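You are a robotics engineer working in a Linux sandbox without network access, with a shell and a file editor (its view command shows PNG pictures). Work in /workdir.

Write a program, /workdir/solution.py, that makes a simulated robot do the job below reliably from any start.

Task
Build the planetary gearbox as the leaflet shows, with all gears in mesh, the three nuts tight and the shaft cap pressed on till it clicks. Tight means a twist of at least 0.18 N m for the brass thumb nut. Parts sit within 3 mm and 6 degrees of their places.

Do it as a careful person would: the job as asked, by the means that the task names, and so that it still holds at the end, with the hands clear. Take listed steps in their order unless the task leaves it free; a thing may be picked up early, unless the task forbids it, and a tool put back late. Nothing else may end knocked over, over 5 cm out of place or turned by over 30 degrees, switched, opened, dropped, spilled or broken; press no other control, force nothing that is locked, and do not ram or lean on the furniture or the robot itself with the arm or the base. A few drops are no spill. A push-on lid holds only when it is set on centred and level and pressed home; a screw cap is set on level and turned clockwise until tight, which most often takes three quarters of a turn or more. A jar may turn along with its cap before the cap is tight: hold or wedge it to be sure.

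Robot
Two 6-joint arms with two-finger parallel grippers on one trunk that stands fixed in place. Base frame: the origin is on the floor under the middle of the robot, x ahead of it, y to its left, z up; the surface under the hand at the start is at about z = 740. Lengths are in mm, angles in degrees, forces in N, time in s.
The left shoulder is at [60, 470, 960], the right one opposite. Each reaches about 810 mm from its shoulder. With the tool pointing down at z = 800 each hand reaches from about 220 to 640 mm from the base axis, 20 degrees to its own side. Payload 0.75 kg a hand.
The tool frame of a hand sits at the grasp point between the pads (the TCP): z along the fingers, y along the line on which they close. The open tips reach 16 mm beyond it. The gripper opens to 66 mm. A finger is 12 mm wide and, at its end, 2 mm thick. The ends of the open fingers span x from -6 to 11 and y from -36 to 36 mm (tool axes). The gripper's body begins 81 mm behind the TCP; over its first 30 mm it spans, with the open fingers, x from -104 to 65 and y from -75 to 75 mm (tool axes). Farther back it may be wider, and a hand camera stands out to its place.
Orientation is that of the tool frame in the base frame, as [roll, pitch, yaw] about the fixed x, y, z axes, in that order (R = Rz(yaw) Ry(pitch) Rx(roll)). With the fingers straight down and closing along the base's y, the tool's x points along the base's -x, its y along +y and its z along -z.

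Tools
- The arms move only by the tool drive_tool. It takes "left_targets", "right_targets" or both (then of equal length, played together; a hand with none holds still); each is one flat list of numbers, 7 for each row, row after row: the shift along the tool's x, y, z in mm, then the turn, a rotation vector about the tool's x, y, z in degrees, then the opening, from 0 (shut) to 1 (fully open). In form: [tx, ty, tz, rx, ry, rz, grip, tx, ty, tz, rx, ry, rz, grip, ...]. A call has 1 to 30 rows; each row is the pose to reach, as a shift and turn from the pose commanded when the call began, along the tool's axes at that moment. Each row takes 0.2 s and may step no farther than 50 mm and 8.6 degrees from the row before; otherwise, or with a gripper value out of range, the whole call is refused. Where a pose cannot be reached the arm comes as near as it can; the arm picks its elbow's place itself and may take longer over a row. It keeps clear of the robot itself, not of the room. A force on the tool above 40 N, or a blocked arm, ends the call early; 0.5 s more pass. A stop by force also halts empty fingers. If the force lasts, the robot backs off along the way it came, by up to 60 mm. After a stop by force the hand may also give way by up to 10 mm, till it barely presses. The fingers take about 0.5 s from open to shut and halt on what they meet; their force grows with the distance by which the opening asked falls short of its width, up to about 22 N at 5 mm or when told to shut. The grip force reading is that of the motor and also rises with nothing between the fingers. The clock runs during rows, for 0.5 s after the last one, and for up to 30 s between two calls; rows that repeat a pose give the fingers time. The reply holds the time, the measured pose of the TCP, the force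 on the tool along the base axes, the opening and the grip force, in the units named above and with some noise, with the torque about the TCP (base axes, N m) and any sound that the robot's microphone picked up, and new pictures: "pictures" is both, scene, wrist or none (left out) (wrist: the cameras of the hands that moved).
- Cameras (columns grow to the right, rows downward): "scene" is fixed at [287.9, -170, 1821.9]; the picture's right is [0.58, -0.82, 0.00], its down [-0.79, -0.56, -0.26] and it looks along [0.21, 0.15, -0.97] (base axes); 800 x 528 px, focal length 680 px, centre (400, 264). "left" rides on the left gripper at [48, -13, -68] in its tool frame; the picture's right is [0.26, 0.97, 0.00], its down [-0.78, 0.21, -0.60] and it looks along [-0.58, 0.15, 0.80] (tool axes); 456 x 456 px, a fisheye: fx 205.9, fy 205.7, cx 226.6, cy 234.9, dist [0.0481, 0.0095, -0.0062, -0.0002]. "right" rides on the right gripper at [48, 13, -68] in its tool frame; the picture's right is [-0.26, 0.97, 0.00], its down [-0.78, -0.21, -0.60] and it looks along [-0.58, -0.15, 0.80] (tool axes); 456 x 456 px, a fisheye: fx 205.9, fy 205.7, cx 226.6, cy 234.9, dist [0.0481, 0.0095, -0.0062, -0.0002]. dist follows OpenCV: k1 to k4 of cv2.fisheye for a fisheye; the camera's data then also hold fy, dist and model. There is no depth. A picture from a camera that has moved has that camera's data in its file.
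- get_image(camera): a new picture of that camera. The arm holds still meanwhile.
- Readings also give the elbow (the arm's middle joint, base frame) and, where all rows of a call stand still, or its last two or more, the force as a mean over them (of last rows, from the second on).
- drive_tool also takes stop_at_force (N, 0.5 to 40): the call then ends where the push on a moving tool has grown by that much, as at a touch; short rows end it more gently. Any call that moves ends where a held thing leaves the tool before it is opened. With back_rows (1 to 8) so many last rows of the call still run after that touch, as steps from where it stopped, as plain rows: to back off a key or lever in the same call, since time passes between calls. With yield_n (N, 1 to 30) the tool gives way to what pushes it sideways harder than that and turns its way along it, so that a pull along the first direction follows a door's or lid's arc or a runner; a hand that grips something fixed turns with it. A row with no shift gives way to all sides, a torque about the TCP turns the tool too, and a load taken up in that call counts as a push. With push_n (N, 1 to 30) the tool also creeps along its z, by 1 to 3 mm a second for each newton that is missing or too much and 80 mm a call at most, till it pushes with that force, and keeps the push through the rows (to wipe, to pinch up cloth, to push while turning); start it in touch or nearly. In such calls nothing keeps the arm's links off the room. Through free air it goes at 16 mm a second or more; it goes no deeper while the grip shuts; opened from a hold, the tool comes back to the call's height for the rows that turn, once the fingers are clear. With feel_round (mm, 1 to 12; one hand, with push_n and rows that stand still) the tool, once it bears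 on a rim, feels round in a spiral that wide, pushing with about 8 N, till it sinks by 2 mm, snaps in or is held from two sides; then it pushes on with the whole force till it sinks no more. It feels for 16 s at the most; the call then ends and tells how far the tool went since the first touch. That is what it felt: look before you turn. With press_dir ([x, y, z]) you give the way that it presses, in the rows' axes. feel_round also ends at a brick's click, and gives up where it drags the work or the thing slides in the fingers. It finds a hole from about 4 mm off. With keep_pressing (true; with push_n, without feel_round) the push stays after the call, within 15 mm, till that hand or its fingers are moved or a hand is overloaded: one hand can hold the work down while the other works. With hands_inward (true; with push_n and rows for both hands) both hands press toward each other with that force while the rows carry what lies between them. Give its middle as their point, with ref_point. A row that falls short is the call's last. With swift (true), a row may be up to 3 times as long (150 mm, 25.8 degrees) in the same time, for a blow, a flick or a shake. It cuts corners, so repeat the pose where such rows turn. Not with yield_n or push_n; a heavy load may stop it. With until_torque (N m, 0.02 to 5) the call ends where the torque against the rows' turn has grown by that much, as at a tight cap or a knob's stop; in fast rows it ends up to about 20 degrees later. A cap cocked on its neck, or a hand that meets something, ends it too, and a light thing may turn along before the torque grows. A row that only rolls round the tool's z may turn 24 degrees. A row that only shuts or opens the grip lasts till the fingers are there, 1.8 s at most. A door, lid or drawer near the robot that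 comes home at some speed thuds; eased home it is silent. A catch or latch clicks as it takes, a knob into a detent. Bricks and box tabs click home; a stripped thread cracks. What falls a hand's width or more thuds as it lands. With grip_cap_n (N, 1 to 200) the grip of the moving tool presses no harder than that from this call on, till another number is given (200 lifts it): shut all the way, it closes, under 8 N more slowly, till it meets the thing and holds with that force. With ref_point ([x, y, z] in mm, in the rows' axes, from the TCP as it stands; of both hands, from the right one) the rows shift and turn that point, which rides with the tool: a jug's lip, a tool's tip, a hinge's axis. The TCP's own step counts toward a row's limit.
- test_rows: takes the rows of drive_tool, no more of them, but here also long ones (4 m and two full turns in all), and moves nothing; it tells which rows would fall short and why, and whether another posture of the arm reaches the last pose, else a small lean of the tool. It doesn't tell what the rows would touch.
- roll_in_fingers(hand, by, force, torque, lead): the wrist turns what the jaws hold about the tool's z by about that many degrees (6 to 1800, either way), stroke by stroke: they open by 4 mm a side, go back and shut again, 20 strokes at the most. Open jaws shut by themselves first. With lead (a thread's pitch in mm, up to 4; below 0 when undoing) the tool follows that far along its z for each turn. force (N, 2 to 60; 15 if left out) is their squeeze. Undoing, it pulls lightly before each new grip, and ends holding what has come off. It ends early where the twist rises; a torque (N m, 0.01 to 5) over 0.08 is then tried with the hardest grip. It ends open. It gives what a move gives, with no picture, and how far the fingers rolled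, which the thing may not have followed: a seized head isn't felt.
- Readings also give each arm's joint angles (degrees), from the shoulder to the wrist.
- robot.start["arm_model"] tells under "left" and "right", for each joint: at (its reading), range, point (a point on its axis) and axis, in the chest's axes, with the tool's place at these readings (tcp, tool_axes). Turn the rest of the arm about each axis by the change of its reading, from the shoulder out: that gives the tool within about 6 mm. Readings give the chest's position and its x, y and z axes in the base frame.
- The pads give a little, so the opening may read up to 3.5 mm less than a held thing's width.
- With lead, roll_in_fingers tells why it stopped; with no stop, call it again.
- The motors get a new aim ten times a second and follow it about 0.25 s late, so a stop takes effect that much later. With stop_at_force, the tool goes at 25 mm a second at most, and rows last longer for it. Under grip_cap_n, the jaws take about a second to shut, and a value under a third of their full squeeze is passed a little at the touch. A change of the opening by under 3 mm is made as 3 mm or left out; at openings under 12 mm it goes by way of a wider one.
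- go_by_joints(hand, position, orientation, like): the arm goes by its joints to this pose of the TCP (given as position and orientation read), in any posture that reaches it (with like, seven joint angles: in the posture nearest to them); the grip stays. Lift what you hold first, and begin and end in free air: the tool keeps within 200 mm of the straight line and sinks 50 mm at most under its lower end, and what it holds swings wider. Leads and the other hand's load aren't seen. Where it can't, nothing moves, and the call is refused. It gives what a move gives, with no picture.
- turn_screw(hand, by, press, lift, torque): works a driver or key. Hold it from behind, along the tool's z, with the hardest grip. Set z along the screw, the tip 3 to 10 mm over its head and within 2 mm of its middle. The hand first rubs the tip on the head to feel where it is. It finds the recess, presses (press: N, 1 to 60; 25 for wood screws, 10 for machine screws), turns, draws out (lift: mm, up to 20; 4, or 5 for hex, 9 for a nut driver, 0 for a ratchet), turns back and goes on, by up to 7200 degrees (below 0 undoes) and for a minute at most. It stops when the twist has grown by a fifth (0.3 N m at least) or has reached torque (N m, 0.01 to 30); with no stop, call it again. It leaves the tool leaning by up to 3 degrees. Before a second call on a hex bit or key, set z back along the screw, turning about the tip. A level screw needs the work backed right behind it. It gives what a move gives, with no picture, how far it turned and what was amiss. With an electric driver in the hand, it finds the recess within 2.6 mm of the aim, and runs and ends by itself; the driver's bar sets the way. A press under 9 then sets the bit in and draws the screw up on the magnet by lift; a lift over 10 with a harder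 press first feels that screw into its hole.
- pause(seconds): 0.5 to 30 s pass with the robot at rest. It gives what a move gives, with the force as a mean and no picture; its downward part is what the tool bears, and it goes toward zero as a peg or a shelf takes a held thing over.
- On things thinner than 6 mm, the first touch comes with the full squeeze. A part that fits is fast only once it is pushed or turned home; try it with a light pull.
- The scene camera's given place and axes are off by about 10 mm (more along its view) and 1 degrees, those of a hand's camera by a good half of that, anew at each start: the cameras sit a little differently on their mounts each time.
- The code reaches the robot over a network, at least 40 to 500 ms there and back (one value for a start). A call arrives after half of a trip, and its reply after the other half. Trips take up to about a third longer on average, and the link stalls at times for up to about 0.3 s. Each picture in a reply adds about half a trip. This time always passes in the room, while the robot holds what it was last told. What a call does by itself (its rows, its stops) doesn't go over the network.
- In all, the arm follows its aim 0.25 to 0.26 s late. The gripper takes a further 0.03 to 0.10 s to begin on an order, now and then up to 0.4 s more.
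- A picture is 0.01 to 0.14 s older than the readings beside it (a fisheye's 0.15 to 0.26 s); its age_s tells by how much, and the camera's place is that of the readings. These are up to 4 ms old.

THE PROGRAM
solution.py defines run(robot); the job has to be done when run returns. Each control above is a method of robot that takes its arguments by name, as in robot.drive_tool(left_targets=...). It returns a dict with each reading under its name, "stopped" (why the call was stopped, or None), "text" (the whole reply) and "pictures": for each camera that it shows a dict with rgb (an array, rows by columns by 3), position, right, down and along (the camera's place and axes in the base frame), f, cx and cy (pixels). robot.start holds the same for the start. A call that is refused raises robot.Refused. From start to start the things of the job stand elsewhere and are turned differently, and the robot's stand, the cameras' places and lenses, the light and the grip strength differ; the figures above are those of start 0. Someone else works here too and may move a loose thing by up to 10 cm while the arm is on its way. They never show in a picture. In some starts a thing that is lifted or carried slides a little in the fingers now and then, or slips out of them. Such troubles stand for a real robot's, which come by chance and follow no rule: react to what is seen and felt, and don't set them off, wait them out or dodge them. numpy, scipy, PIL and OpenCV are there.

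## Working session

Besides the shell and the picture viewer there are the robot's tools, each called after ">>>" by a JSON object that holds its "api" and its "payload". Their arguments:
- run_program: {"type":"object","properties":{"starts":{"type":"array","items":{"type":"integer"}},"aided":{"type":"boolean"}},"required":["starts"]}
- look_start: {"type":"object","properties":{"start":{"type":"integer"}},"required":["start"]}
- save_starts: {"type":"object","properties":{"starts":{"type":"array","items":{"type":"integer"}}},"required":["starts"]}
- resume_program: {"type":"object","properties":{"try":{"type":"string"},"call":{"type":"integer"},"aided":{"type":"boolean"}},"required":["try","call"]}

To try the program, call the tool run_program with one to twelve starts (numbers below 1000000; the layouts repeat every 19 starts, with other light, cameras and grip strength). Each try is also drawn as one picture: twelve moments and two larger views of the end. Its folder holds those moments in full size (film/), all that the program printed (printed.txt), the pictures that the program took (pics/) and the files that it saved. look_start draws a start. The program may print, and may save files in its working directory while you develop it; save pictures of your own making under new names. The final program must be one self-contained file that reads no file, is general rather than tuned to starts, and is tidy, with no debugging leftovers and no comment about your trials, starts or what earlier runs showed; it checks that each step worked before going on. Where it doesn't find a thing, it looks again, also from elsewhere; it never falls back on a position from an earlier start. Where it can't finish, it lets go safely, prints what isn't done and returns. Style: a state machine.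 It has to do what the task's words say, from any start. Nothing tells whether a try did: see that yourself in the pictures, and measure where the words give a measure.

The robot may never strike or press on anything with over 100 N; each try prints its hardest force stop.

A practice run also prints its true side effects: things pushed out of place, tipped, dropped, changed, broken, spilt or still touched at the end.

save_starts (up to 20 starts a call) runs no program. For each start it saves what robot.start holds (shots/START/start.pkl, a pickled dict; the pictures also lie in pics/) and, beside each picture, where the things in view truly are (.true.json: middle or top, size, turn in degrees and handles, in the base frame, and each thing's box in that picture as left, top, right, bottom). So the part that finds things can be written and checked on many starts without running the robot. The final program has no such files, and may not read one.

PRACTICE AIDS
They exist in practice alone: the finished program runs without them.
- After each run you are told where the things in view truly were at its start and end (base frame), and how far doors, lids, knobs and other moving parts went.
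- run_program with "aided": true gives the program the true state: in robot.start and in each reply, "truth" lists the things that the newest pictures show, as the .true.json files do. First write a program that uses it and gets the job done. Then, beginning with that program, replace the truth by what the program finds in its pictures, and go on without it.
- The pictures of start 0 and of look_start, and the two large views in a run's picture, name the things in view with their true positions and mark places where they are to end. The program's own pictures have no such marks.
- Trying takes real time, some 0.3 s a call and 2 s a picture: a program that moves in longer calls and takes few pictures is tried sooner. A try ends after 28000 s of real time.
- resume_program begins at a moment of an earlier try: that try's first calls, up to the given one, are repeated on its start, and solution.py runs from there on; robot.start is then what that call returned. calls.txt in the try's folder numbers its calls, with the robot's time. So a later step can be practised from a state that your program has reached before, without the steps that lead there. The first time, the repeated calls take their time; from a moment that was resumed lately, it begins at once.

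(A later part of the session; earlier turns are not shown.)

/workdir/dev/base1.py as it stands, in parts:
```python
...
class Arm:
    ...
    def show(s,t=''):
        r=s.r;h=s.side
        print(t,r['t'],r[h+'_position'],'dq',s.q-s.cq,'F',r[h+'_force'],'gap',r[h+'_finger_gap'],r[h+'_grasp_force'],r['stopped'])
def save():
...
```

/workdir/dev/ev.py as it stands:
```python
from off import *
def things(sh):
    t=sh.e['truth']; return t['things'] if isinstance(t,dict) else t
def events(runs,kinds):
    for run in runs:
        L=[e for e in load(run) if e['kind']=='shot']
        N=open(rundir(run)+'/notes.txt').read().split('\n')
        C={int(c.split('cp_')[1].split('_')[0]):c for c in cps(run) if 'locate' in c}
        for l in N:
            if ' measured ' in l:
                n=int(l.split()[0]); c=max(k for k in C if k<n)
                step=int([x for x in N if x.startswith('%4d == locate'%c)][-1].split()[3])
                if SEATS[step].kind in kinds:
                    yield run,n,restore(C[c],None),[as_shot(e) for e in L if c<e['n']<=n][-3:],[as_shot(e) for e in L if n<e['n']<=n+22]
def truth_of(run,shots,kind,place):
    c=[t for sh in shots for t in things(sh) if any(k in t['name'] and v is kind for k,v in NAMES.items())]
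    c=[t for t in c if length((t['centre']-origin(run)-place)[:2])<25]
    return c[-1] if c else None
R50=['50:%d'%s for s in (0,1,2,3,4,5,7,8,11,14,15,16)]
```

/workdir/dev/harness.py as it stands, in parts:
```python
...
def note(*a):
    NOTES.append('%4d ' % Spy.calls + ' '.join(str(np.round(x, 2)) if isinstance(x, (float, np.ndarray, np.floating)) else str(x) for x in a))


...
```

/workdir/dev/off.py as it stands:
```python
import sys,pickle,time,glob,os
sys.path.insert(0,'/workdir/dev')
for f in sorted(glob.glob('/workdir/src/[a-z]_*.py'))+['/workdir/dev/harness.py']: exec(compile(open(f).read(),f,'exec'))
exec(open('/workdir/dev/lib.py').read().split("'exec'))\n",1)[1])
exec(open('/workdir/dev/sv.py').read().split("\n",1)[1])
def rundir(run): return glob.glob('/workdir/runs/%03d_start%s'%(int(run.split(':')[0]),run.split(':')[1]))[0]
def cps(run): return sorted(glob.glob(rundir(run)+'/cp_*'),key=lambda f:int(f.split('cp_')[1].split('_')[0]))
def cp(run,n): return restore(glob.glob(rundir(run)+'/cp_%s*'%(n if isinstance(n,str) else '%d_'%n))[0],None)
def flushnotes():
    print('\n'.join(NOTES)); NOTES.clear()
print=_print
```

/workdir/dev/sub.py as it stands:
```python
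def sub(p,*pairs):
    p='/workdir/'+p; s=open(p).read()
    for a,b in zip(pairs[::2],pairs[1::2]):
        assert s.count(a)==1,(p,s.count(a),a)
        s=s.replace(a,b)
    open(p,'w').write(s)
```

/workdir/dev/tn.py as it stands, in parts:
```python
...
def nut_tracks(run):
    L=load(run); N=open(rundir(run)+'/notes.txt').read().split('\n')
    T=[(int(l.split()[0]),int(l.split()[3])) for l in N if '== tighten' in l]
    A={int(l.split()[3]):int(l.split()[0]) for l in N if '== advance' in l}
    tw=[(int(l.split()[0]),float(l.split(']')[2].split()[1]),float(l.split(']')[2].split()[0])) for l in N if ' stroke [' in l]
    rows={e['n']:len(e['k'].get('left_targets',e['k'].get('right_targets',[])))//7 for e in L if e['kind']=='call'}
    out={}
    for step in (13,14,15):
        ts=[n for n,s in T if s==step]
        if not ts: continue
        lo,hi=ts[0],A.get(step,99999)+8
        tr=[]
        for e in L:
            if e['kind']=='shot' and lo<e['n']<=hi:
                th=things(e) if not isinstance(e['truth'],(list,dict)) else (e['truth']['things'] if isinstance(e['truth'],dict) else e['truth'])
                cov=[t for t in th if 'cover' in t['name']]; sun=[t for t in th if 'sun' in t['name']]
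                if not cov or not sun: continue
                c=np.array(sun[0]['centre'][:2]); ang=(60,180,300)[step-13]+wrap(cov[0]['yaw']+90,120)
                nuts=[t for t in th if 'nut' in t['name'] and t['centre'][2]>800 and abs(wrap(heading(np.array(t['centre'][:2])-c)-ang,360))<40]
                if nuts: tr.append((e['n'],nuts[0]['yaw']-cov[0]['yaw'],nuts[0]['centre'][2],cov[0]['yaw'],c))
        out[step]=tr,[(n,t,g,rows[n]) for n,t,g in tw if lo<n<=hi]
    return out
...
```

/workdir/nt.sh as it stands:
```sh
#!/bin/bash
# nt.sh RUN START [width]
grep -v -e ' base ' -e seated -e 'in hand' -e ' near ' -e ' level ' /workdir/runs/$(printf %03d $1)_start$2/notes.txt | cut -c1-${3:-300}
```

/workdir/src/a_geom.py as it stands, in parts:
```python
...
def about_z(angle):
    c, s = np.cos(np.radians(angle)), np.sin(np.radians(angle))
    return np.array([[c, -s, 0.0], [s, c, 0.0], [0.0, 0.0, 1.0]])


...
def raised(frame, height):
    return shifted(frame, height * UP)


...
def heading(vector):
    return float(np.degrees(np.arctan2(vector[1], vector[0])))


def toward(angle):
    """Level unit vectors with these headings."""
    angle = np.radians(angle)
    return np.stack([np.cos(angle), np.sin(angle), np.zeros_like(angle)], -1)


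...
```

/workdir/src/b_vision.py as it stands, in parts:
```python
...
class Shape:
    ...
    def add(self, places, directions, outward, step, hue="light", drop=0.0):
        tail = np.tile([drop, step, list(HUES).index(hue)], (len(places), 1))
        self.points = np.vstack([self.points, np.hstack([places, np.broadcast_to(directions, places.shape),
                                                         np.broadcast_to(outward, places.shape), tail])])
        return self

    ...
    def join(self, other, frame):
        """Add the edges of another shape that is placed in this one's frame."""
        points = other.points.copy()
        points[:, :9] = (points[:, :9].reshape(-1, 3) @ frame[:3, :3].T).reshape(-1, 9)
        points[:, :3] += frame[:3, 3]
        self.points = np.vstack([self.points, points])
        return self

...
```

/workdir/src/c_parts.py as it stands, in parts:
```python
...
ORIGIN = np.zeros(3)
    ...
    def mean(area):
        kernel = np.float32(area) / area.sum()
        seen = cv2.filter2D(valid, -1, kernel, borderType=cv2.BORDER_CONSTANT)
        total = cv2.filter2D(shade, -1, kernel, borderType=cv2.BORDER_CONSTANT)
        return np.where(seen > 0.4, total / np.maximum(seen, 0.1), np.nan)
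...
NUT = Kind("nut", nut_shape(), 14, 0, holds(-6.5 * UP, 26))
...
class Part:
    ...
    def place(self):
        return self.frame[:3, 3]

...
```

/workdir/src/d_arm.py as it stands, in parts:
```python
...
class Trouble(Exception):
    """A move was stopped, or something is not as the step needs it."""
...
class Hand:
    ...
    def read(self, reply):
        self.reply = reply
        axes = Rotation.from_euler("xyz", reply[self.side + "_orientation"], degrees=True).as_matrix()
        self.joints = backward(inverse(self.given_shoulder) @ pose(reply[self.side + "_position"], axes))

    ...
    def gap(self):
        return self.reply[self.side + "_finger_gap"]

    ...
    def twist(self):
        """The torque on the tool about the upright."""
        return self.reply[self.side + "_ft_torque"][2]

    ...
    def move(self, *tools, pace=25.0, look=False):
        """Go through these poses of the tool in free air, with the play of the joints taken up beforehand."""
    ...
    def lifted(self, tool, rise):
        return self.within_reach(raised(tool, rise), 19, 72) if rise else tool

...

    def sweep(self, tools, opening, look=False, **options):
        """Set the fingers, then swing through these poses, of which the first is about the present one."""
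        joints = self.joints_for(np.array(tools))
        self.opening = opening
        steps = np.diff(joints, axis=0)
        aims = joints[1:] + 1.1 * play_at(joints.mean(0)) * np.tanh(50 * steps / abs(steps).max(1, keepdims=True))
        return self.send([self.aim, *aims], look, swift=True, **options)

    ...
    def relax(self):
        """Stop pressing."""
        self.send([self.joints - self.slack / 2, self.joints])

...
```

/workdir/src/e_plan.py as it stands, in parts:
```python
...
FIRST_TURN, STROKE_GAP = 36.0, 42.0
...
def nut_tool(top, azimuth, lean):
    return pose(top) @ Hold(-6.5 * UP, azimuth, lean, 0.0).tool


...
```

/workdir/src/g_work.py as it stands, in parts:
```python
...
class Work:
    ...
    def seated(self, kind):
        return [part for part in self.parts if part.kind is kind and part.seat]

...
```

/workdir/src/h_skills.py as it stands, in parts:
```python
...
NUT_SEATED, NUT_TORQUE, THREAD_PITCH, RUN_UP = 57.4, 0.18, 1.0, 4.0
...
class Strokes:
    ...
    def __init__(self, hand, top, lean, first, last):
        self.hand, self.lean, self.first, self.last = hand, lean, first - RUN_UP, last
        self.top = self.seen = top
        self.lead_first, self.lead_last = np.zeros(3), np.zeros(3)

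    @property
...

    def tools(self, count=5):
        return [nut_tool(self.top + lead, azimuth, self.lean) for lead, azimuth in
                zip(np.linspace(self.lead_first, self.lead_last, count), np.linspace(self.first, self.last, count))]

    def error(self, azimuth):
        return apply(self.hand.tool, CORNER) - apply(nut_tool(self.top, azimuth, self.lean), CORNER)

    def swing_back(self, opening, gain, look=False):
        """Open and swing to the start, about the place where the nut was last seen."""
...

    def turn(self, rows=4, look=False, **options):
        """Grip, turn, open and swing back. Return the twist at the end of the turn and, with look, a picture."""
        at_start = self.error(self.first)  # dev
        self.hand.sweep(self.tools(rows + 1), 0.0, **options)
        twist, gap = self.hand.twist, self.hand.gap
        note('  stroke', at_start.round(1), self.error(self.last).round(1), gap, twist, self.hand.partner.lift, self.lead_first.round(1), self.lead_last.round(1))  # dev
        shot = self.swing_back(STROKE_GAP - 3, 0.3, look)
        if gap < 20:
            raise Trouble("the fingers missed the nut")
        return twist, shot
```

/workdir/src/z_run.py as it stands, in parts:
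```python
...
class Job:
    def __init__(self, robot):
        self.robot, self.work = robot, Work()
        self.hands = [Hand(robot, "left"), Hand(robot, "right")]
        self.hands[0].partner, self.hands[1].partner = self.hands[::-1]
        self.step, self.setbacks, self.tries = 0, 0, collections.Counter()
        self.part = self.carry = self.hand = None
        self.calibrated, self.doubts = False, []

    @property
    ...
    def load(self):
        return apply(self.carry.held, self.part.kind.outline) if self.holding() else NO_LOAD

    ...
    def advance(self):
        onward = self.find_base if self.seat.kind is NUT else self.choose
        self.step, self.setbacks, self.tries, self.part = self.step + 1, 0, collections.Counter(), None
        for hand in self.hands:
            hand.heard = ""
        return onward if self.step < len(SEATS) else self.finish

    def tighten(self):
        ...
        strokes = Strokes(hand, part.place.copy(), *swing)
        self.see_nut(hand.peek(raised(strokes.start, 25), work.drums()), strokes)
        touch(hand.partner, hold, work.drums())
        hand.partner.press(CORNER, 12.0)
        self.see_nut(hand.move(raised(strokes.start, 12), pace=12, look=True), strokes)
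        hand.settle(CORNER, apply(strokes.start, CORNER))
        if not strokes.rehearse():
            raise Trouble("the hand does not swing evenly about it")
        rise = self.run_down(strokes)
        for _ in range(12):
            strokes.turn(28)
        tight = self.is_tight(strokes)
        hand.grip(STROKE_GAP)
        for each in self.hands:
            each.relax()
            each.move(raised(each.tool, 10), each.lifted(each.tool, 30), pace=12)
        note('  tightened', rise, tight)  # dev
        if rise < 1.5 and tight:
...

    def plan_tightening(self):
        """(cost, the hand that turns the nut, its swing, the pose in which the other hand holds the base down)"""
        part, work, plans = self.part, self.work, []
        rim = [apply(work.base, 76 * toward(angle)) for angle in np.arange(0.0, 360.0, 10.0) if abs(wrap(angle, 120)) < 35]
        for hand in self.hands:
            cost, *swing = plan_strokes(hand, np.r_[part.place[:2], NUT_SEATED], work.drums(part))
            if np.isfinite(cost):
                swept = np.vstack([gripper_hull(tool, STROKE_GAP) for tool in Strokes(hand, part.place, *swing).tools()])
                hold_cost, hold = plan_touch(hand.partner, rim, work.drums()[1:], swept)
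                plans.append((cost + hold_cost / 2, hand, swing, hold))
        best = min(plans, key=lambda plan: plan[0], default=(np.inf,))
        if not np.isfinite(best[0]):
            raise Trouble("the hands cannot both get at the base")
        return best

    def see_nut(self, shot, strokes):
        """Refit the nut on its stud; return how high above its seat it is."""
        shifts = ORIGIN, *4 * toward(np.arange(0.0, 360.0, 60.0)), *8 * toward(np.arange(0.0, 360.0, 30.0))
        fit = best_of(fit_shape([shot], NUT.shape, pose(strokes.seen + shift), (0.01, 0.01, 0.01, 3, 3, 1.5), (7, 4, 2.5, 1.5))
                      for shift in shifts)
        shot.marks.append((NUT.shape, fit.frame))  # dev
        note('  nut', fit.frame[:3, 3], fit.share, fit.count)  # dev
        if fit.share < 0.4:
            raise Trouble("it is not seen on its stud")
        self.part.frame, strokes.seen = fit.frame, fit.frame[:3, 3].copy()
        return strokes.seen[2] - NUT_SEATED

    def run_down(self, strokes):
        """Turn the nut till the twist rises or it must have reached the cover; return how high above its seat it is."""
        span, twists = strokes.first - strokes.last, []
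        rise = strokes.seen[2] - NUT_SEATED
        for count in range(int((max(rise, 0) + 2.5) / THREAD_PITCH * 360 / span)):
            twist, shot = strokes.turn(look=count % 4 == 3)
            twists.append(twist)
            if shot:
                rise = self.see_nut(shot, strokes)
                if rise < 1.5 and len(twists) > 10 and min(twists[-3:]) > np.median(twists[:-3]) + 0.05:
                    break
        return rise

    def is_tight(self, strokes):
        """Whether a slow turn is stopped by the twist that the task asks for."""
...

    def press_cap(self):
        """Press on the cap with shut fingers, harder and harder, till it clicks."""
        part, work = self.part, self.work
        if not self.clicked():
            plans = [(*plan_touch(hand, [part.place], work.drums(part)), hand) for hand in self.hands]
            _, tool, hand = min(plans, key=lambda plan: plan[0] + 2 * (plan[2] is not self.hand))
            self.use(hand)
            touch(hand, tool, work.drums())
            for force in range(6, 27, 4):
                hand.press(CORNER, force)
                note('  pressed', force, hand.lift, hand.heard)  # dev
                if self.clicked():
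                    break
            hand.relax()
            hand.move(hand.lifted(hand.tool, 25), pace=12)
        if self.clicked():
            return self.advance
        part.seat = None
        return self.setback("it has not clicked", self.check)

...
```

View /workdir/v/a.png

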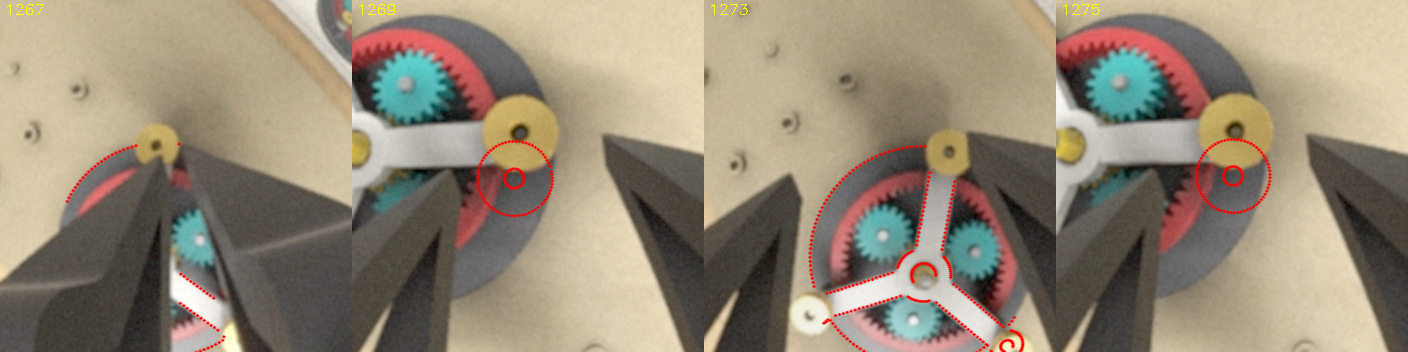

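```bash
cd /workdir/dev; cat > tb.py <<'E'
from off import *
for st in (56,57,58,60,62,64,67,68,71,73):
    run='57:%d'%st; L={e['n']:e for e in load(run) if e['kind']=='call'}; N=open(rundir(run)+'/notes.txt').read().split('\n')
    rounds=[]; seen=set()
    for l in N:
        w=l.split()
        if '== tighten' in l: rounds.append(dict(step=int(w[3]),dry=[],tw=[],first=int(w[3]) not in seen,z=[])); seen.add(int(w[3]))
        elif '  strokes ' in l: rounds[-1]['side']=w[2]
        elif ' dry ' in l: rounds[-1]['dry'].append(L[int(w[0])-1]['r'][rounds[-1]['side']+'_ft_torque'][2])
        elif ' stroke [' in l:
            e=L[int(w[0])]; rounds[-1]['tw'].append((float(l.split(']')[2].split()[1]),len(list(e['k'].values())[0])//7, np.linalg.norm(np.array(l.split(']')[1].replace('[','').split(),float)[:2])))
    for r in rounds:
        if not r['first'] or not r['tw']: continue
        f=np.array([t for t,n,d in r['tw'] if n<20]); s=np.array([t for t,n,d in r['tw'] if n>=20])
        print(st,r['step'],'dry',(100*np.array(r['dry'])).round().astype(int),'run %d/%d/%d'%tuple((100*np.quantile(f[:-8],[0,.5,1])).round()),len(f),'end',' '.join('%d'%round(100*t) for t in f[-8:]),'| slow',' '.join('%d'%round(100*t) for t in s))
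E
python3 tb.py
```

```text
56 13 dry [3 5 6] run 0/6/17 56 end 9 9 11 10 21 33 36 37 | slow 31 25 28 23 28 26 19 20 17 23 14 5
56 14 dry [2 4 6 6] run 0/5/14 52 end 1 6 3 8 0 12 33 23 | slow 16 26 20 31 28 22 16 27 23 21 17 19 21 3 13
57 13 dry [5 3 2] run -1/7/14 56 end 9 9 19 32 35 31 30 31 | slow 28 18 27 17 35 30 38 31 24 27 34 33
57 14 dry [2 8] run 0/5/11 56 end 0 8 26 16 26 21 25 15 | slow 20 17 25 26 27 28 29 27 22 27 33 25
57 15 dry [1 2] run 0/6/13 53 end 12 8 4 3 6 4 20 25 | slow 
58 13 dry [6 4 2] run -1/6/15 68 end 4 2 12 22 28 20 16 20 | slow 21 19 21 10 10 18 16 21 9 14 17 20 23 18 12
58 14 dry [1 6] run 0/5/10 56 end 9 2 8 27 18 17 23 19 | slow 19 21 7 17 12 17 8 18 25 14 18 25 25
58 15 dry [7 7 6] run 0/7/12 68 end 6 9 9 11 17 15 19 14 | slow 25 18 21 15 17 21 17 15 12 13 12 14 16 13 9
60 13 dry [5 2] run 2/8/15 56 end 7 5 18 23 31 29 25 28 | slow 41 37 38 34 39 31 37 37 26 32 28 26
60 14 dry [8 0] run -2/7/20 60 end 23 9 15 15 9 19 18 23 | slow 21 27 30 29 31 35 27 37 41 37 38 27
60 15 dry [-1  5] run 2/7/12 56 end 9 7 20 18 19 22 21 23 | slow 23 24 27 24 33 33 37 33 33 32 36 27 27
62 13 dry [1 2 2 3] run 0/6/12 56 end 11 3 30 22 31 17 29 14 | slow 25 22 16 21 29 20 26 39 32 30 32 32
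62 14 dry [ 2  5  2  4 11  0  4] run -5/4/13 52 end 7 7 6 6 -1 14 14 14 | slow 21 26 15 9 7 3 29 14 8 26 17 35
62 15 dry [6 4 3 4 7 6] run -2/7/22 111 end 17 18 11 6 20 13 21 12 | slow 31 -4 28 9 26 34 34 34 24 25 17 19
64 13 dry [4 0 1 4] run 2/6/13 56 end 8 9 18 21 32 34 26 29 | slow 18 22 24 26 29 31 33 35 34 36 35 34
64 14 dry [2 4 4] run -1/6/11 56 end 5 4 27 17 30 19 15 27 | slow 10 7 18 15 23 26 34 5 28 8 20 18
64 15 dry [4 7 3 4] run 2/8/14 120 end 12 7 3 8 11 21 21 20 | slow 29 25 31 32 27 31 28 21 25 31 22 24
67 13 dry [0 6 8 1] run 2/8/13 56 end 13 8 19 16 20 16 22 22 | slow 22 22 14 24 23 22 29 21 25 27 26 30 29 19
67 14 dry [-2 -2] run 1/6/13 56 end 6 2 8 21 20 21 21 23 | slow 18 20 16 17 20 20 18 22 23 19 23 27 25 24 27
67 15 dry [6 5] run 2/8/14 56 end 4 9 12 21 22 24 25 19 | slow 26 25 17 22 19 13 13 13 20 12 13 16 8 12 23
68 13 dry [6 8] run 3/9/18 56 end 5 8 7 28 24 29 25 27 | slow 31 16 16 21
68 14 dry [8 4 5] run 0/6/13 56 end 7 8 18 21 18 26 16 17 | slow 12 13 18 22 17 13 18 22 15 18 20 12 12 10 15
68 15 dry [0 6 0] run -1/5/9 88 end 1 6 5 26 29 25 28 29 | slow 29 32 33 30 31 21 22 30 26 7 25 23 19 17 22
71 13 dry [ 8  8 10] run 1/8/14 56 end 12 10 7 24 38 34 32 31 | slow 40 30 34 35 26 33 33 32 29 27 30 24 33 23 22
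71 14 dry [1 5] run 0/7/14 56 end 11 9 23 27 31 27 20 15 | slow 12 22 12 27 11 13 24 16 17 24 15 11
71 15 dry [5 5 1] run -1/5/13 92 end 4 0 6 4 5 14 13 12 | slow 11 19 25 28 26 23 30 24 16 20 24 10
73 13 dry [1 1 5] run 3/8/15 56 end 7 9 14 22 31 34 36 30 | slow 28 30 34 32 35 31 14 32 21 20 23 19
73 14 dry [6 4] run -2/5/11 52 end 2 4 3 1 0 4 31 18 | slow 
73 15 dry [7 3 4] run 0/7/19 92 end 14 4 4 22 19 22 25 25 | slow 27 -9 38 28 35 28 29 29 31 28 20 19
```

```bash
cd /workdir/dev; cat > tb.py <<'E'
from off import *
rowsall=[]
for st in (56,57,58,60,62,64,67,68,71,73):
    run='57:%d'%st; LL=load(run); L={e['n']:e for e in LL if e['kind']=='call'}; N=open(rundir(run)+'/notes.txt').read().split('\n')
    rounds=[]; seen=set()
    for l in N:
        w=l.split()
        if '== tighten' in l: rounds.append(dict(step=int(w[3]),tw=[],n=int(w[0])))
        elif '  strokes ' in l: rounds[-1]['side']=w[2]; rounds[-1]['lean']=w[4]; rounds[-1]['span']=w[5]; rounds[-1]['q']=l.split('[')[1].split(']')[0].replace('.','').split()
        elif '  nut [' in l: rounds[-1]['z']=float(l.split('[')[1].split(']')[0].split()[2])
        elif ' stroke [' in l:
            e=L[int(w[0])]; r=e['r']; s=rounds[-1]['side']
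            v=[np.array(x.split('[')[1].split(),float) for x in l.split(']')[:2]]
            if len(list(e['k'].values())[0])//7>=20: rounds[-1]['tw'].append((r[s+'_ft_torque'][2],r[s+'_grasp_force'],r[s+'_finger_gap'],*v[0],*v[1],*r[s+'_force'],rounds[-1]['z']))
    for r in rounds:
        if len(r['tw'])<6: continue
        a=np.array(r['tw']); m=a.mean(0)
        print(st,r['step'],r['side'][0],r['lean'],r['span'],'q5',r['q'][4],'tw %.2f sd %.2f'%(m[0],a[:,0].std()),'grip %.1f gap %.1f'%(m[1],m[2]),'e0',m[3:6].round(1),'e1',m[6:9].round(1),'F',m[9:12].round(),'z %.1f'%m[12])
E
python3 tb.py
```

```text
56 13 l 37 46.0 q5 26 tw 0.22 sd 0.07 grip 26.8 gap 24.6 e0 [-0.2  0.  -0.1] e1 [ 1.1  1.2 -0.8] F [-10.   4.   1.] z 56.4
56 14 l 33 46.0 q5 58 tw 0.20 sd 0.07 grip 27.0 gap 24.6 e0 [ 0.1 -0.  -0. ] e1 [ 0.7  1.3 -0.9] F [ 4. -5. -0.] z 56.8
57 13 l 37 46.0 q5 27 tw 0.29 sd 0.06 grip 33.0 gap 24.4 e0 [-0.1 -0.1  0. ] e1 [ 1.3  2.4 -0.7] F [-8.  4.  0.] z 56.9
57 14 l 33 46.0 q5 62 tw 0.26 sd 0.04 grip 33.0 gap 24.3 e0 [-0.2  0.  -0.3] e1 [ 0.5  1.8 -0.8] F [ 5. -7. -0.] z 57.5
57 15 r 33 46.0 q5 30 tw 0.40 sd 0.03 grip 33.0 gap 24.4 e0 [-0.  -0.2 -0.2] e1 [ 1.4 -1.4  0. ] F [-7. -9.  1.] z 58.3
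58 13 l 41 38.0 q5 23 tw 0.17 sd 0.04 grip 24.0 gap 24.4 e0 [-0.2  0.   0. ] e1 [ 0.1  0.3 -0.1] F [-8.  3.  1.] z 56.3
58 13 l 41 38.0 q5 22 tw 0.24 sd 0.04 grip 24.1 gap 24.5 e0 [-0. -0. -0.] e1 [ 0.3 -0.2 -0.1] F [-10.   3.   1.] z 56.0
58 13 l 41 38.0 q5 22 tw 0.16 sd 0.06 grip 24.1 gap 24.6 e0 [-0.1  0.  -0.2] e1 [ 0.4 -0.2 -0.1] F [-10.   4.   1.] z 56.1
58 14 r 37 46.0 q5 27 tw 0.17 sd 0.06 grip 24.1 gap 24.5 e0 [ 0.1  0.  -0. ] e1 [-0.1  1.3  0.3] F [-5. -9.  2.] z 58.6
58 15 r 41 38.0 q5 57 tw 0.16 sd 0.04 grip 23.9 gap 24.6 e0 [-0. -0.  0.] e1 [-0.4  1.   0.5] F [8. 5. 0.] z 56.7
58 15 r 44 38.0 q5 20 tw 0.13 sd 0.02 grip 24.2 gap 24.7 e0 [ 0.1 -0.1 -0. ] e1 [-1.2  0.7  0.4] F [-7. -8.  2.] z 56.9
60 13 l 37 46.0 q5 27 tw 0.34 sd 0.05 grip 31.0 gap 24.6 e0 [ 0.1 -0.  -0.2] e1 [ 0.7  0.3 -0. ] F [-9.  4.  1.] z 56.9
60 14 r 33 46.0 q5 31 tw 0.32 sd 0.06 grip 30.9 gap 24.8 e0 [ 0.  -0.1 -0. ] e1 [-3.3  2.5  0.2] F [-4. -7.  1.] z 58.5
60 15 r 37 46.0 q5 67 tw 0.30 sd 0.05 grip 31.0 gap 24.7 e0 [ 0.1 -0.  -0. ] e1 [-1.1  0.9 -0.3] F [ 7.  5. -0.] z 56.3
62 13 l 33 46.0 q5 67 tw 0.27 sd 0.06 grip 33.1 gap 24.7 e0 [-0.1 -0.1 -0.2] e1 [-0.4  0.3 -0.8] F [ 5. -4.  0.] z 57.5
62 14 l 28 46.0 q5 51 tw 0.18 sd 0.10 grip 33.0 gap 23.7 e0 [ 0.  -0.2 -0.1] e1 [ 3.4 -0.3  0.1] F [ 9. -8. -3.] z 57.8
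62 15 r 50 30.0 q5 48 tw 0.23 sd 0.11 grip 33.0 gap 24.4 e0 [ 0.3 -0.  -0. ] e1 [0.4 1.7 1. ] F [5. 4. 0.] z 57.0
64 13 l 33 46.0 q5 65 tw 0.30 sd 0.06 grip 32.9 gap 24.7 e0 [-0.   0.2  0. ] e1 [ 1.1  1.  -0.6] F [ 6. -5. -1.] z 57.6
64 14 l 28 46.0 q5 53 tw 0.18 sd 0.09 grip 33.2 gap 24.2 e0 [ 0.2 -0.   0.3] e1 [2.6 0.3 0.3] F [ 8. -7. -1.] z 57.7
64 15 r 50 22.0 q5 39 tw 0.27 sd 0.04 grip 33.1 gap 24.4 e0 [-0.  0.  0.] e1 [-0.9  0.1 -0. ] F [ 7.  6. -0.] z 57.0
67 13 l 37 46.0 q5 27 tw 0.24 sd 0.04 grip 25.0 gap 24.5 e0 [-0.1 -0.  -0. ] e1 [-0.2  0.6 -0.4] F [-9.  4.  1.] z 56.7
67 14 r 33 46.0 q5 29 tw 0.21 sd 0.03 grip 25.2 gap 24.5 e0 [ 0.1 -0.   0. ] e1 [-0.8  1.5  0.4] F [-5. -8.  1.] z 58.2
67 14 r 33 46.0 q5 28 tw 0.24 sd 0.03 grip 24.8 gap 24.6 e0 [ 0.   0.1 -0.1] e1 [-0.5  1.4  0.3] F [-4. -8.  1.] z 58.1
67 14 r 33 46.0 q5 28 tw 0.17 sd 0.02 grip 25.0 gap 24.7 e0 [-0.   0.1 -0.1] e1 [-0.2  1.5  0.1] F [-4. -8.  2.] z 58.1
67 15 r 37 46.0 q5 26 tw 0.17 sd 0.05 grip 25.1 gap 24.7 e0 [ 0.   0.1 -0.1] e1 [0.1 0.6 0.1] F [-7. -9.  1.] z 57.6
67 15 r 33 46.0 q5 64 tw 0.16 sd 0.03 grip 25.0 gap 24.3 e0 [ 0.   0.1 -0. ] e1 [-1.2  1.3 -0.1] F [ 8.  6. -0.] z 56.9
68 13 l 33 46.0 q5 65 tw 0.24 sd 0.04 grip 22.1 gap 24.6 e0 [ 0.  -0.  -0.1] e1 [-1.   1.3 -1.1] F [ 4. -4. -1.] z 58.4
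68 14 l 28 46.0 q5 54 tw 0.16 sd 0.04 grip 22.0 gap 24.5 e0 [-0.   0.1  0.1] e1 [ 2.   0.9 -0.1] F [ 7. -7. -4.] z 57.5
68 14 l 28 46.0 q5 53 tw 0.23 sd 0.03 grip 22.1 gap 24.9 e0 [ 0.  0. -0.] e1 [-0.5  1.9 -1.1] F [ 4. -5. -1.] z 57.9
68 14 l 28 46.0 q5 53 tw 0.25 sd 0.03 grip 22.0 gap 24.7 e0 [-0.   0.  -0.1] e1 [-0.6  2.2 -1.1] F [ 4. -4. -2.] z 57.6
68 15 r 47 30.0 q5 18 tw 0.24 sd 0.07 grip 22.0 gap 24.7 e0 [ 0.  0. -0.] e1 [-0.5  1.5  0.6] F [-5. -8.  2.] z 57.4
68 15 r 47 30.0 q5 17 tw 0.27 sd 0.04 grip 22.0 gap 24.6 e0 [-0.1  0.1  0.1] e1 [-1.5  1.1  0.6] F [-5. -9.  2.] z 57.3
71 13 l 33 46.0 q5 67 tw 0.30 sd 0.05 grip 32.0 gap 24.6 e0 [-0.  0.  0.] e1 [-0.2  1.1 -0.8] F [ 5. -4. -0.] z 57.5
71 13 l 33 46.0 q5 65 tw 0.18 sd 0.03 grip 32.0 gap 24.4 e0 [0.1 0.1 0.4] e1 [-0.1  0.9 -0.5] F [ 5. -4. -0.] z 57.2
71 14 l 28 46.0 q5 51 tw 0.17 sd 0.06 grip 32.1 gap 24.6 e0 [-0.1 -0.   0.2] e1 [ 1.3  1.1 -0.6] F [ 4. -4.  0.] z 57.6
71 15 r 50 30.0 q5 47 tw 0.21 sd 0.06 grip 31.9 gap 24.4 e0 [0.1 0.  0.1] e1 [-0.1  0.3  0.9] F [6. 4. 0.] z 57.1
73 13 l 33 46.0 q5 68 tw 0.27 sd 0.07 grip 33.0 gap 24.4 e0 [-0.2  0.1 -0. ] e1 [ 0.5  1.3 -0.7] F [ 6. -4. -1.] z 57.9
73 14 l 28 46.0 q5 52 tw 0.25 sd 0.07 grip 33.1 gap 24.2 e0 [-0.  -0.1 -0. ] e1 [ 2.7  0.8 -0.6] F [ 9. -8. -3.] z 57.8
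73 15 r 50 30.0 q5 46 tw 0.25 sd 0.11 grip 33.0 gap 24.4 e0 [-0.  -0.  -0.1] e1 [-0.2  1.2  0.7] F [6. 3. 0.] z 56.8
```

```bash
cd /workdir/dev; cat > tb.py <<'E'
from off import *
R=[]
for st in (56,57,58,60,62,64,67,68,71,73):
    run='57:%d'%st; LL=load(run); L={e['n']:e for e in LL if e['kind']=='call'}; N=open(rundir(run)+'/notes.txt').read().split('\n')
    rounds=[]; base={}
    for l in N:
        w=l.split()
        if '== tighten' in l: rounds.append(dict(step=int(w[3]),tw=[],n=int(w[0])))
        elif '  strokes ' in l: rounds[-1]['side']=w[2]
        elif ' stroke [' in l:
            e=L[int(w[0])]; r=e['r']; s=rounds[-1]['side']
            v=[np.array(x.split('[')[1].split(),float) for x in l.split(']')[:4]]
            A=Rotation.from_euler('xyz',r[s+'_orientation'],degrees=True).as_matrix(); az=about_z(heading(A[:,2]))
            rounds[-1]['tw'].append((len(list(e['k'].values())[0])//7,r[s+'_ft_torque'][2],r[s+'_grasp_force'],r[s+'_finger_gap'],*(v[0]@az),*(v[1]@az),*(np.array(r[s+'_force'])@az),*((v[3]-v[2])@az)))
    for r in rounds:
        a=np.array(r['tw'])
        if len(a)<6: continue
        if r['step'] not in base: base[r['step']]=(np.median(a[:40],0),r['side'])
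        b=base[r['step']][0]
        s=a[a[:,0]>20]
        for x in s: R.append((st,r['step'],r['n'],(x[1]-b[1])/x[2]*100,x[3],*x[4:7],*x[7:10],*(x[10:13]-b[10:13]),*x[13:16]))
R=np.array(R); print(len(R)); names='gap e0a e0c e0z e1a e1c e1z Fa Fc Fz dla dlc dlz'.split()
for i,n in enumerate(names):
    x=R[:,4+i]; q=np.quantile(x,[0,.1,.3,.5,.7,.9,1])
    print(n,' '.join('%.1f:%.2f'%(np.median(x[(x>=a)&(x<=b)]),R[(x>=a)&(x<=b),3].mean()) for a,b in zip(q,q[1:])))
print(np.quantile(R[:,3],[.1,.25,.5,.75,.9,.97]))
E
python3 tb.py
```

```text
518
gap 24.2:0.48 24.4:0.57 24.5:0.56 24.6:0.52 24.6:0.60 24.8:0.56
e0a -1.0:0.62 -0.5:0.58 -0.1:0.64 0.2:0.61 0.5:0.51 1.1:0.51
e0c -1.0:0.58 -0.5:0.53 -0.1:0.59 0.1:0.59 0.5:0.61 1.1:0.61
e0z -1.8:0.62 -0.7:0.58 -0.2:0.56 0.1:0.62 0.7:0.55 1.7:0.55
e1a -2.0:0.66 -1.2:0.63 -0.6:0.58 -0.1:0.55 0.5:0.55 3.6:0.54
e1c -0.1:0.59 0.5:0.53 1.0:0.51 1.3:0.61 1.6:0.68 2.2:0.56
e1z -1.8:0.60 -1.0:0.61 -0.4:0.63 0.0:0.54 0.7:0.58 1.5:0.49
Fa -4.4:0.37 -1.3:0.62 -0.3:0.61 0.4:0.67 1.5:0.59 8.5:0.48
Fc -2.3:0.50 -1.2:0.63 -0.5:0.65 0.0:0.57 0.6:0.61 1.8:0.41
Fz -2.4:0.59 -0.7:0.58 -0.2:0.61 0.2:0.60 0.7:0.58 1.6:0.48
dla -0.8:0.56 -0.3:0.59 0.3:0.55 1.3:0.61 1.9:0.59 2.4:0.56
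dlc -3.6:0.44 -2.6:0.53 -2.2:0.59 -1.4:0.70 -1.0:0.65 -0.0:0.44
dlz -3.0:0.53 -2.3:0.65 -1.1:0.58 0.3:0.57 1.1:0.56 2.1:0.53
[0.2  0.4  0.59 0.77 0.92 1.07]
```

```bash
cd /workdir; python3 - <<'E'
exec(open('dev/sub.py').read())
s=open('src/z_run.py').read()
a=s.index('        rise = self.run_down(strokes)\n'); b=s.index('    def plan_tightening')
s=s[:a]+'''        down = self.run_down(strokes) < 2
        for each in self.hands:
            each.relax()
            each.move(raised(each.tool, 10), each.lifted(each.tool, 30), pace=12)
        note('  tightened', down, self.twists.tight, np.array(self.twists.slow))  # dev
        if not (down and self.twists.enough) and self.count("not tight") < 3:
            return self.find_base
        if not (down and self.twists.tight):
            fault = f"was not felt to reach {NUT_TORQUE} N m" if down else "has not run down"
            self.doubts.append(f"nut {len(work.seated(NUT))} {fault}")
        return self.advance

'''+s[b:]
a=s.index('    def run_down'); b=s.index('    def press_cap')
s=s[:a]+'''    def run_down(self, strokes):
        """Turn the nut, slowly once it stalls, till it is tight; return how high above its seat it is."""
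        rise, twists = strokes.seen[2] - NUT_SEATED, self.twists
        for count in range(int((max(rise, 0) + 2.5) / THREAD_PITCH * 360 / (strokes.first - strokes.last)) + Twists.MOST):
            slow = twists.stalled
            twist, shot = strokes.turn(slow, look=count % (2 if slow else 4) == 1)
            twists.add(twist, slow)
            if shot:
                rise = self.see_nut(shot, strokes)
            if twists.enough:
                break
        return rise

'''+s[b:]
open('src/z_run.py','w').write(s)
sub('src/z_run.py','''        self.part.frame, strokes.seen = fit.frame, fit.frame[:3, 3].copy()
''','''        strokes.seen = fit.frame[:3, 3]
        self.part.frame = raised(self.part.frame, strokes.seen[2] - self.part.place[2])
''','''        self.calibrated, self.doubts = False, []
''','''        self.calibrated, self.twists, self.doubts = False, Twists(), []
''','''        self.step, self.setbacks, self.tries, self.part = self.step + 1, 0, collections.Counter(), None
''','''        self.step, self.setbacks, self.tries = self.step + 1, 0, collections.Counter()
        self.part, self.twists = None, Twists()
''')
s=open('src/h_skills.py').read()
a=s.index('    def turn(self, rows')
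s=s[:a]+'''    def turn(self, slow, look):
        """Grip, turn, open and swing back. Return the twist at the end of the turn and, with look, a picture.

        In a slow turn the pads slip round a seated nut. Each ends a little elsewhere, since their hold depends on it.
        """
        at_start = self.error(self.first)  # dev
        self.turns += 1
        self.hand.sweep(self.tools(29, toward(137.0 * self.turns)) if slow else self.tools(), 0.0)
        twist, gap = self.hand.twist, self.hand.gap
        note('  stroke', at_start.round(1), self.error(self.last).round(1), gap, twist, self.hand.partner.lift, self.lead_first.round(1), self.lead_last.round(1))  # dev
        shot = self.swing_back(STROKE_GAP - 3, 0.3, look)
        if gap < 20:
            raise Trouble("the fingers missed the nut")
        return twist, shot


class Twists:
    """What the strokes on one nut have felt. The twist of quick ones, on a nut that runs freely, is the joints' friction."""
    LEAST, MOST = 8, 20

    def __init__(self):
        self.quick, self.slow, self.lately = [], [], collections.deque(maxlen=3)

    def add(self, twist, slow):
        (self.slow if slow else self.quick).append(twist)
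        self.lately.append(twist)

    def beyond_friction(self, twists):
        return np.array(twists) - np.median(self.quick or 0.0)

    @property
    def stalled(self):
        return len(self.quick) > 5 and self.beyond_friction(self.lately).mean() > (0.04 if len(self.slow) > 3 else 0.07)

    @property
    def tight(self):
        return (self.beyond_friction(self.slow) >= NUT_TORQUE).sum() >= 3

    @property
    def enough(self):
        return len(self.slow) >= (self.LEAST if self.tight else self.MOST)
'''
open('src/h_skills.py','w').write(s)
sub('src/h_skills.py','''    def tools(self, count=5):
        return [nut_tool(self.top + lead, azimuth, self.lean) for lead, azimuth in
                zip(np.linspace(self.lead_first, self.lead_last, count), np.linspace(self.first, self.last, count))]''',
'''    def tools(self, count=5, drift=ORIGIN):
        return [nut_tool(self.top + lead, azimuth, self.lean) for lead, azimuth in
                zip(np.linspace(self.lead_first, self.lead_last + drift, count), np.linspace(self.first, self.last, count))]''',
'''        self.lead_first, self.lead_last = np.zeros(3), np.zeros(3)
''','''        self.lead_first, self.lead_last, self.turns = np.zeros(3), np.zeros(3), 0
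''')
sub('src/d_arm.py','''    def sweep(self, tools, opening, look=False, **options):''','''    def sweep(self, tools, opening, look=False):''',
'''look, swift=True, **options)''','''look, swift=True)''')
E
cd dev; cat > tb.py <<'E'
from off import *
for st in (56,57,58,60,62,64,67,68,71,73):
    run='57:%d'%st; L={e['n']:e for e in load(run) if e['kind']=='call'}; N=open(rundir(run)+'/notes.txt').read().split('\n')
    T={}
    for l in N:
        w=l.split()
        if '== tighten' in l: step=int(w[3]); T.setdefault(step,[])
        elif ' stroke [' in l: T[step].append(float(l.split(']')[2].split()[1]))
    for step,tw in T.items():
        t=Twists(); s=''
        for x in tw:
            slow=t.stalled; t.add(x,slow); s+='S' if slow else 'x' if x>.16 else '.'
            if t.enough: break
        print(st,step,s[35:] if s[:35].count('S')==0 else s,t.tight,t.enough)
E
python3 tb.py; grep -n "options" ../src/d_arm.py
```

```text
56 13 .................xxSSSSSSSS True True
56 14 ...............xSSSSSSSS True True
57 13 ...............xxSSSSSSSS True True
57 14 ...............x.SSSSSSSS True True
57 15 ................xxSSSSSSSS True True
58 13 ............................xxSSSSSSSSSSSSSSSSSSSS False True
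58 14 ................xSSSSSSSSSSSSSSSS True True
58 15 .............................x.SSSSSSSSSSSSSSSSSSSS False True
60 13 ...............xxSSSSSSSS True True
60 14 ................xxSSS.xSSSSSS True True
60 15 ...............xxSSSSSSSSSS True True
62 13 ...............xSSSSSSSS True True
62 14 .................SSSSSSxSSSSS True True
62 15 ...............................................x.xSSSSS....S...SS.xSSSSSSSSSSSS False True
64 13 ...............xxSSSSSSSS True True
64 14 ...............xxSSSSSSSSSS True True
64 15 ..................................................................................xxSSSSSSSS True True
67 13 ...............x.xSSSSSSSSSSSSSS True True
67 14 ................xxSSSSSSSSSSSSSSSSS True True
67 15 ................xxSSSSSSSSSSSSSSSSSxSSS False True
68 13 ...x............xxSSSSSSSS True True
68 14 ...............xxSSSSSSSSSSSSSSSSSSSS False True
68 15 ................................................xSSSSSSSS True True
71 13 ................xxSSSSSSSS True True
71 14 ...............xSSSSSSSS True True
71 15 .........................................................SxSSSSSSS True True
73 13 ................xxSSSSSSSS True True
73 14 ...............xxSSSSSSSS True True
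73 15 ...............................................x....xxSSSSSSSS True True
222:    def send(self, aims, look=False, **options):
227:            count = row_count(steps[-1], aim) / (3 if options.get("swift") else 1)
234:                options["pictures"] = "wrist"
235:            reply = self.robot.drive_tool(**{self.side + "_targets": rows}, **options)
```

```bash
cd /workdir/dev; python3 tn.py 57:62 | tail -2 | cut -c1-1500; cd ..; ./nt.sh 57 62 170 | awk '/== tighten 15/{f=1} f' | grep -e ' stroke ' -e '  nut ' -e strokes | awk 'NR<3 || (NR>100 && NR<142)' | cut -c1-130
```

```text
57:62 15 base turned 0.0 moved [0. 0.]
    
1199   strokes right 23.4 50 30.0 [ 37.  68.  33.  48.  48. 117.] holder [-65.  64.  -0.] [-20.  40.  99. -65.  45. -62.]
1202   nut [ 29.75 -52.33  64.04] 0.89 84
1383   stroke [ 1.  -0.7  0.1] [-0.2  0.4  0.2] 24.8 0.07 17.5 [-1.5  2.7  2.6] [1.4 1.1 3. ]
1385   stroke [ 1.7 -0.2 -0.1] [0.3 1.1 0.9] 24.6 0.07 17.2 [-2.   2.8  2.6] [1.4 1.1 3. ]
1386   nut [ 23.63 -55.25  57.46] 0.9 85
1387   stroke [-1.3 -0.1 -0.4] [-0.9 -0.3 -0.8] 24.6 0.06 17.4 [-1.6  2.8  2.7] [1.4 1.1 3. ]
1389   stroke [0.5 0.5 0. ] [0.2 0.7 0.7] 24.6 0.08 18.7 [-1.8  2.7  2.7] [1.4 1.1 3. ]
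1391   stroke [ 1.  -0.1  1.2] [0.6 1.2 2.2] 24.6 0.22 17.6 [-2.1  2.7  2.4] [1.4 1.1 3. ]
1393   stroke [ 0.7 -0.9 -0.6] [0.2 1.1 0.7] 24.6 0.1 17.1 [-2.3  3.   2.5] [1.4 1.1 3. ]
1394   nut [ 23.72 -55.22  57.29] 0.85 80
1395   stroke [-1.8  1.5  1.3] [-0.6  0.3  2.3] 24.6 0.18 18.0 [-1.7  2.5  2.1] [1.4 1.1 3. ]
1397   stroke [-0.1 -0.  -0.9] [-0.4  0.2 -0.4] 24.6 0.16 17.1 [-1.7  2.5  2.4] [1.4 1.1 3. ]
1399   stroke [ 0.2 -1.  -0.3] [-0.2  0.9  1. ] 24.4 0.15 17.5 [-1.7  2.8  2.5] [1.4 1.1 3. ]
1401   stroke [ 0.4  0.6 -0.8] [-0.2  0.9  0.3] 24.4 0.12 18.0 [-1.8  2.6  2.8] [1.4 1.1 3. ]
1402   nut [ 23.22 -55.65  57.26] 0.79 74
1403   stroke [-1.   0.9  0.4] [-0.   1.3  0.8] 24.4 0.12 17.9 [-1.5  2.3  2.6] [1.4 1.1 3. ]
1405   stroke [ 0.2 -0.5 -0.2] [-1.  -0.   0.2] 24.4 0.03 18.1 [-1.6  2.5  2.7] [1.4 1.1 3. ]
1407   stroke [0.3 0.2 0.2] [0.1 1.2 1.5] 24.4 0.09 17.3 [-1.7  2.5  2.6] [1.4 1.1 3. ]
1409   stroke [ 0.1 -1.3 -0.3] [0.5 1.6 0.8] 24.4 0.1 17.1 [-1.7  2.8  2.7] [1.4 1.1 3. ]
1410   nut [ 22.87 -55.9   57.22] 0.89 84
1411   stroke [-0.1  0.8 -0.1] [0.8 2.2 0.4] 24.4 0.12 16.8 [-1.7  2.6  2.7] [1.4 1.1 3. ]
1413   stroke [ 1.1  0.8 -0. ] [0.1 0.8 0.4] 24.4 0.14 17.4 [-2.   2.4  2.7] [1.4 1.1 3. ]
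1415   stroke [-0.1  0.   0.6] [0.7 2.  2.2] 24.4 0.06 18.0 [-2.   2.3  2.6] [1.4 1.1 3. ]
1417   stroke [-0.7 -0.7 -1.6] [-0.1  1.2 -0.2] 24.4 0.07 17.5 [-1.8  2.6  3. ] [1.4 1.1 3. ]
1418   nut [ 22.33 -55.84  56.87] 0.87 82
1419   stroke [-1.6 -0.2  0.4] [0.5 1.9 1. ] 24.4 0.12 17.1 [-1.3  2.6  2.9] [1.4 1.1 3. ]
1421   stroke [ 0.2 -1.  -1.2] [ 0.4  1.1 -0.3] 24.4 0.16 17.0 [-1.4  2.9  3.3] [1.4 1.1 3. ]
1423   stroke [0.2 0.1 0. ] [0.4 0.8 1.1] 24.4 0.13 18.1 [-1.4  2.9  3.3] [1.4 1.1 3. ]
1425   stroke [-0.6 -0.3  0. ] [0.6 1.3 1. ] 24.4 0.03 18.4 [-1.3  3.   3.3] [1.4 1.1 3. ]
1426   nut [ 21.73 -56.45  56.71] 0.83 78
1427   stroke [ 0.6  1.2 -0.3] [0.6 1.5 0.6] 24.4 0.15 18.1 [-1.4  2.6  3.4] [1.4 1.1 3. ]
1429   stroke [0.9 1.2 0.2] [1.3 2.4 1.5] 24.4 0.18 17.9 [-1.7  2.3  3.3] [1.4 1.1 3. ]
1431   stroke [ 0.2 -1.7  0.6] [0.6 1.1 2.4] 24.4 0.11 18.0 [-1.8  2.8  3.1] [1.4 1.1 3. ]
1433   stroke [ 0.7 -0.7  0.4] [0.4 1.2 1.9] 24.4 0.17 17.1 [-2.  3.  3.] [1.4 1.1 3. ]
1434   nut [ 21.65 -56.88  57.11] 0.87 82
1435   stroke [-0.7  0.4 -0.1] [0.9 1.6 0.6] 24.4 0.18 18.3 [-1.8  2.9  3.1] [1.4 1.1 3. ]
1437   stroke [0.1 0.5 0.6] [1.1 2.5 1.7] 24.4 0.11 17.6 [-1.8  2.7  2.9] [1.4 1.1 3. ]
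1439   stroke [-0.3  0.2  0.3] [0.7 2.1 1.1] 24.4 0.06 17.5 [-1.8  2.7  2.8] [1.4 1.1 3. ]
1441   stroke [-0.4  1.   0.5] [1.  2.5 1.7] 24.4 0.2 18.5 [-1.6  2.4  2.7] [1.4 1.1 3. ]
1442   nut [ 20.9  -57.33  57.05] 0.91 86
1443   stroke [-1.2  0.8 -0.2] [0.4 1.8 0.4] 24.4 0.13 17.3 [-1.3  2.2  2.7] [1.4 1.1 3. ]
1445   stroke [-0.1 -0.6 -1.3] [0.2 1.1 0.2] 24.4 0.21 19.1 [-1.3  2.3  3.1] [1.4 1.1 3. ]
1447   stroke [-0.6 -0.7 -0.2] [0.5 1.6 1.9] 24.4 0.12 17.1 [-1.1  2.5  3.2] [1.4 1.1 3. ]
```

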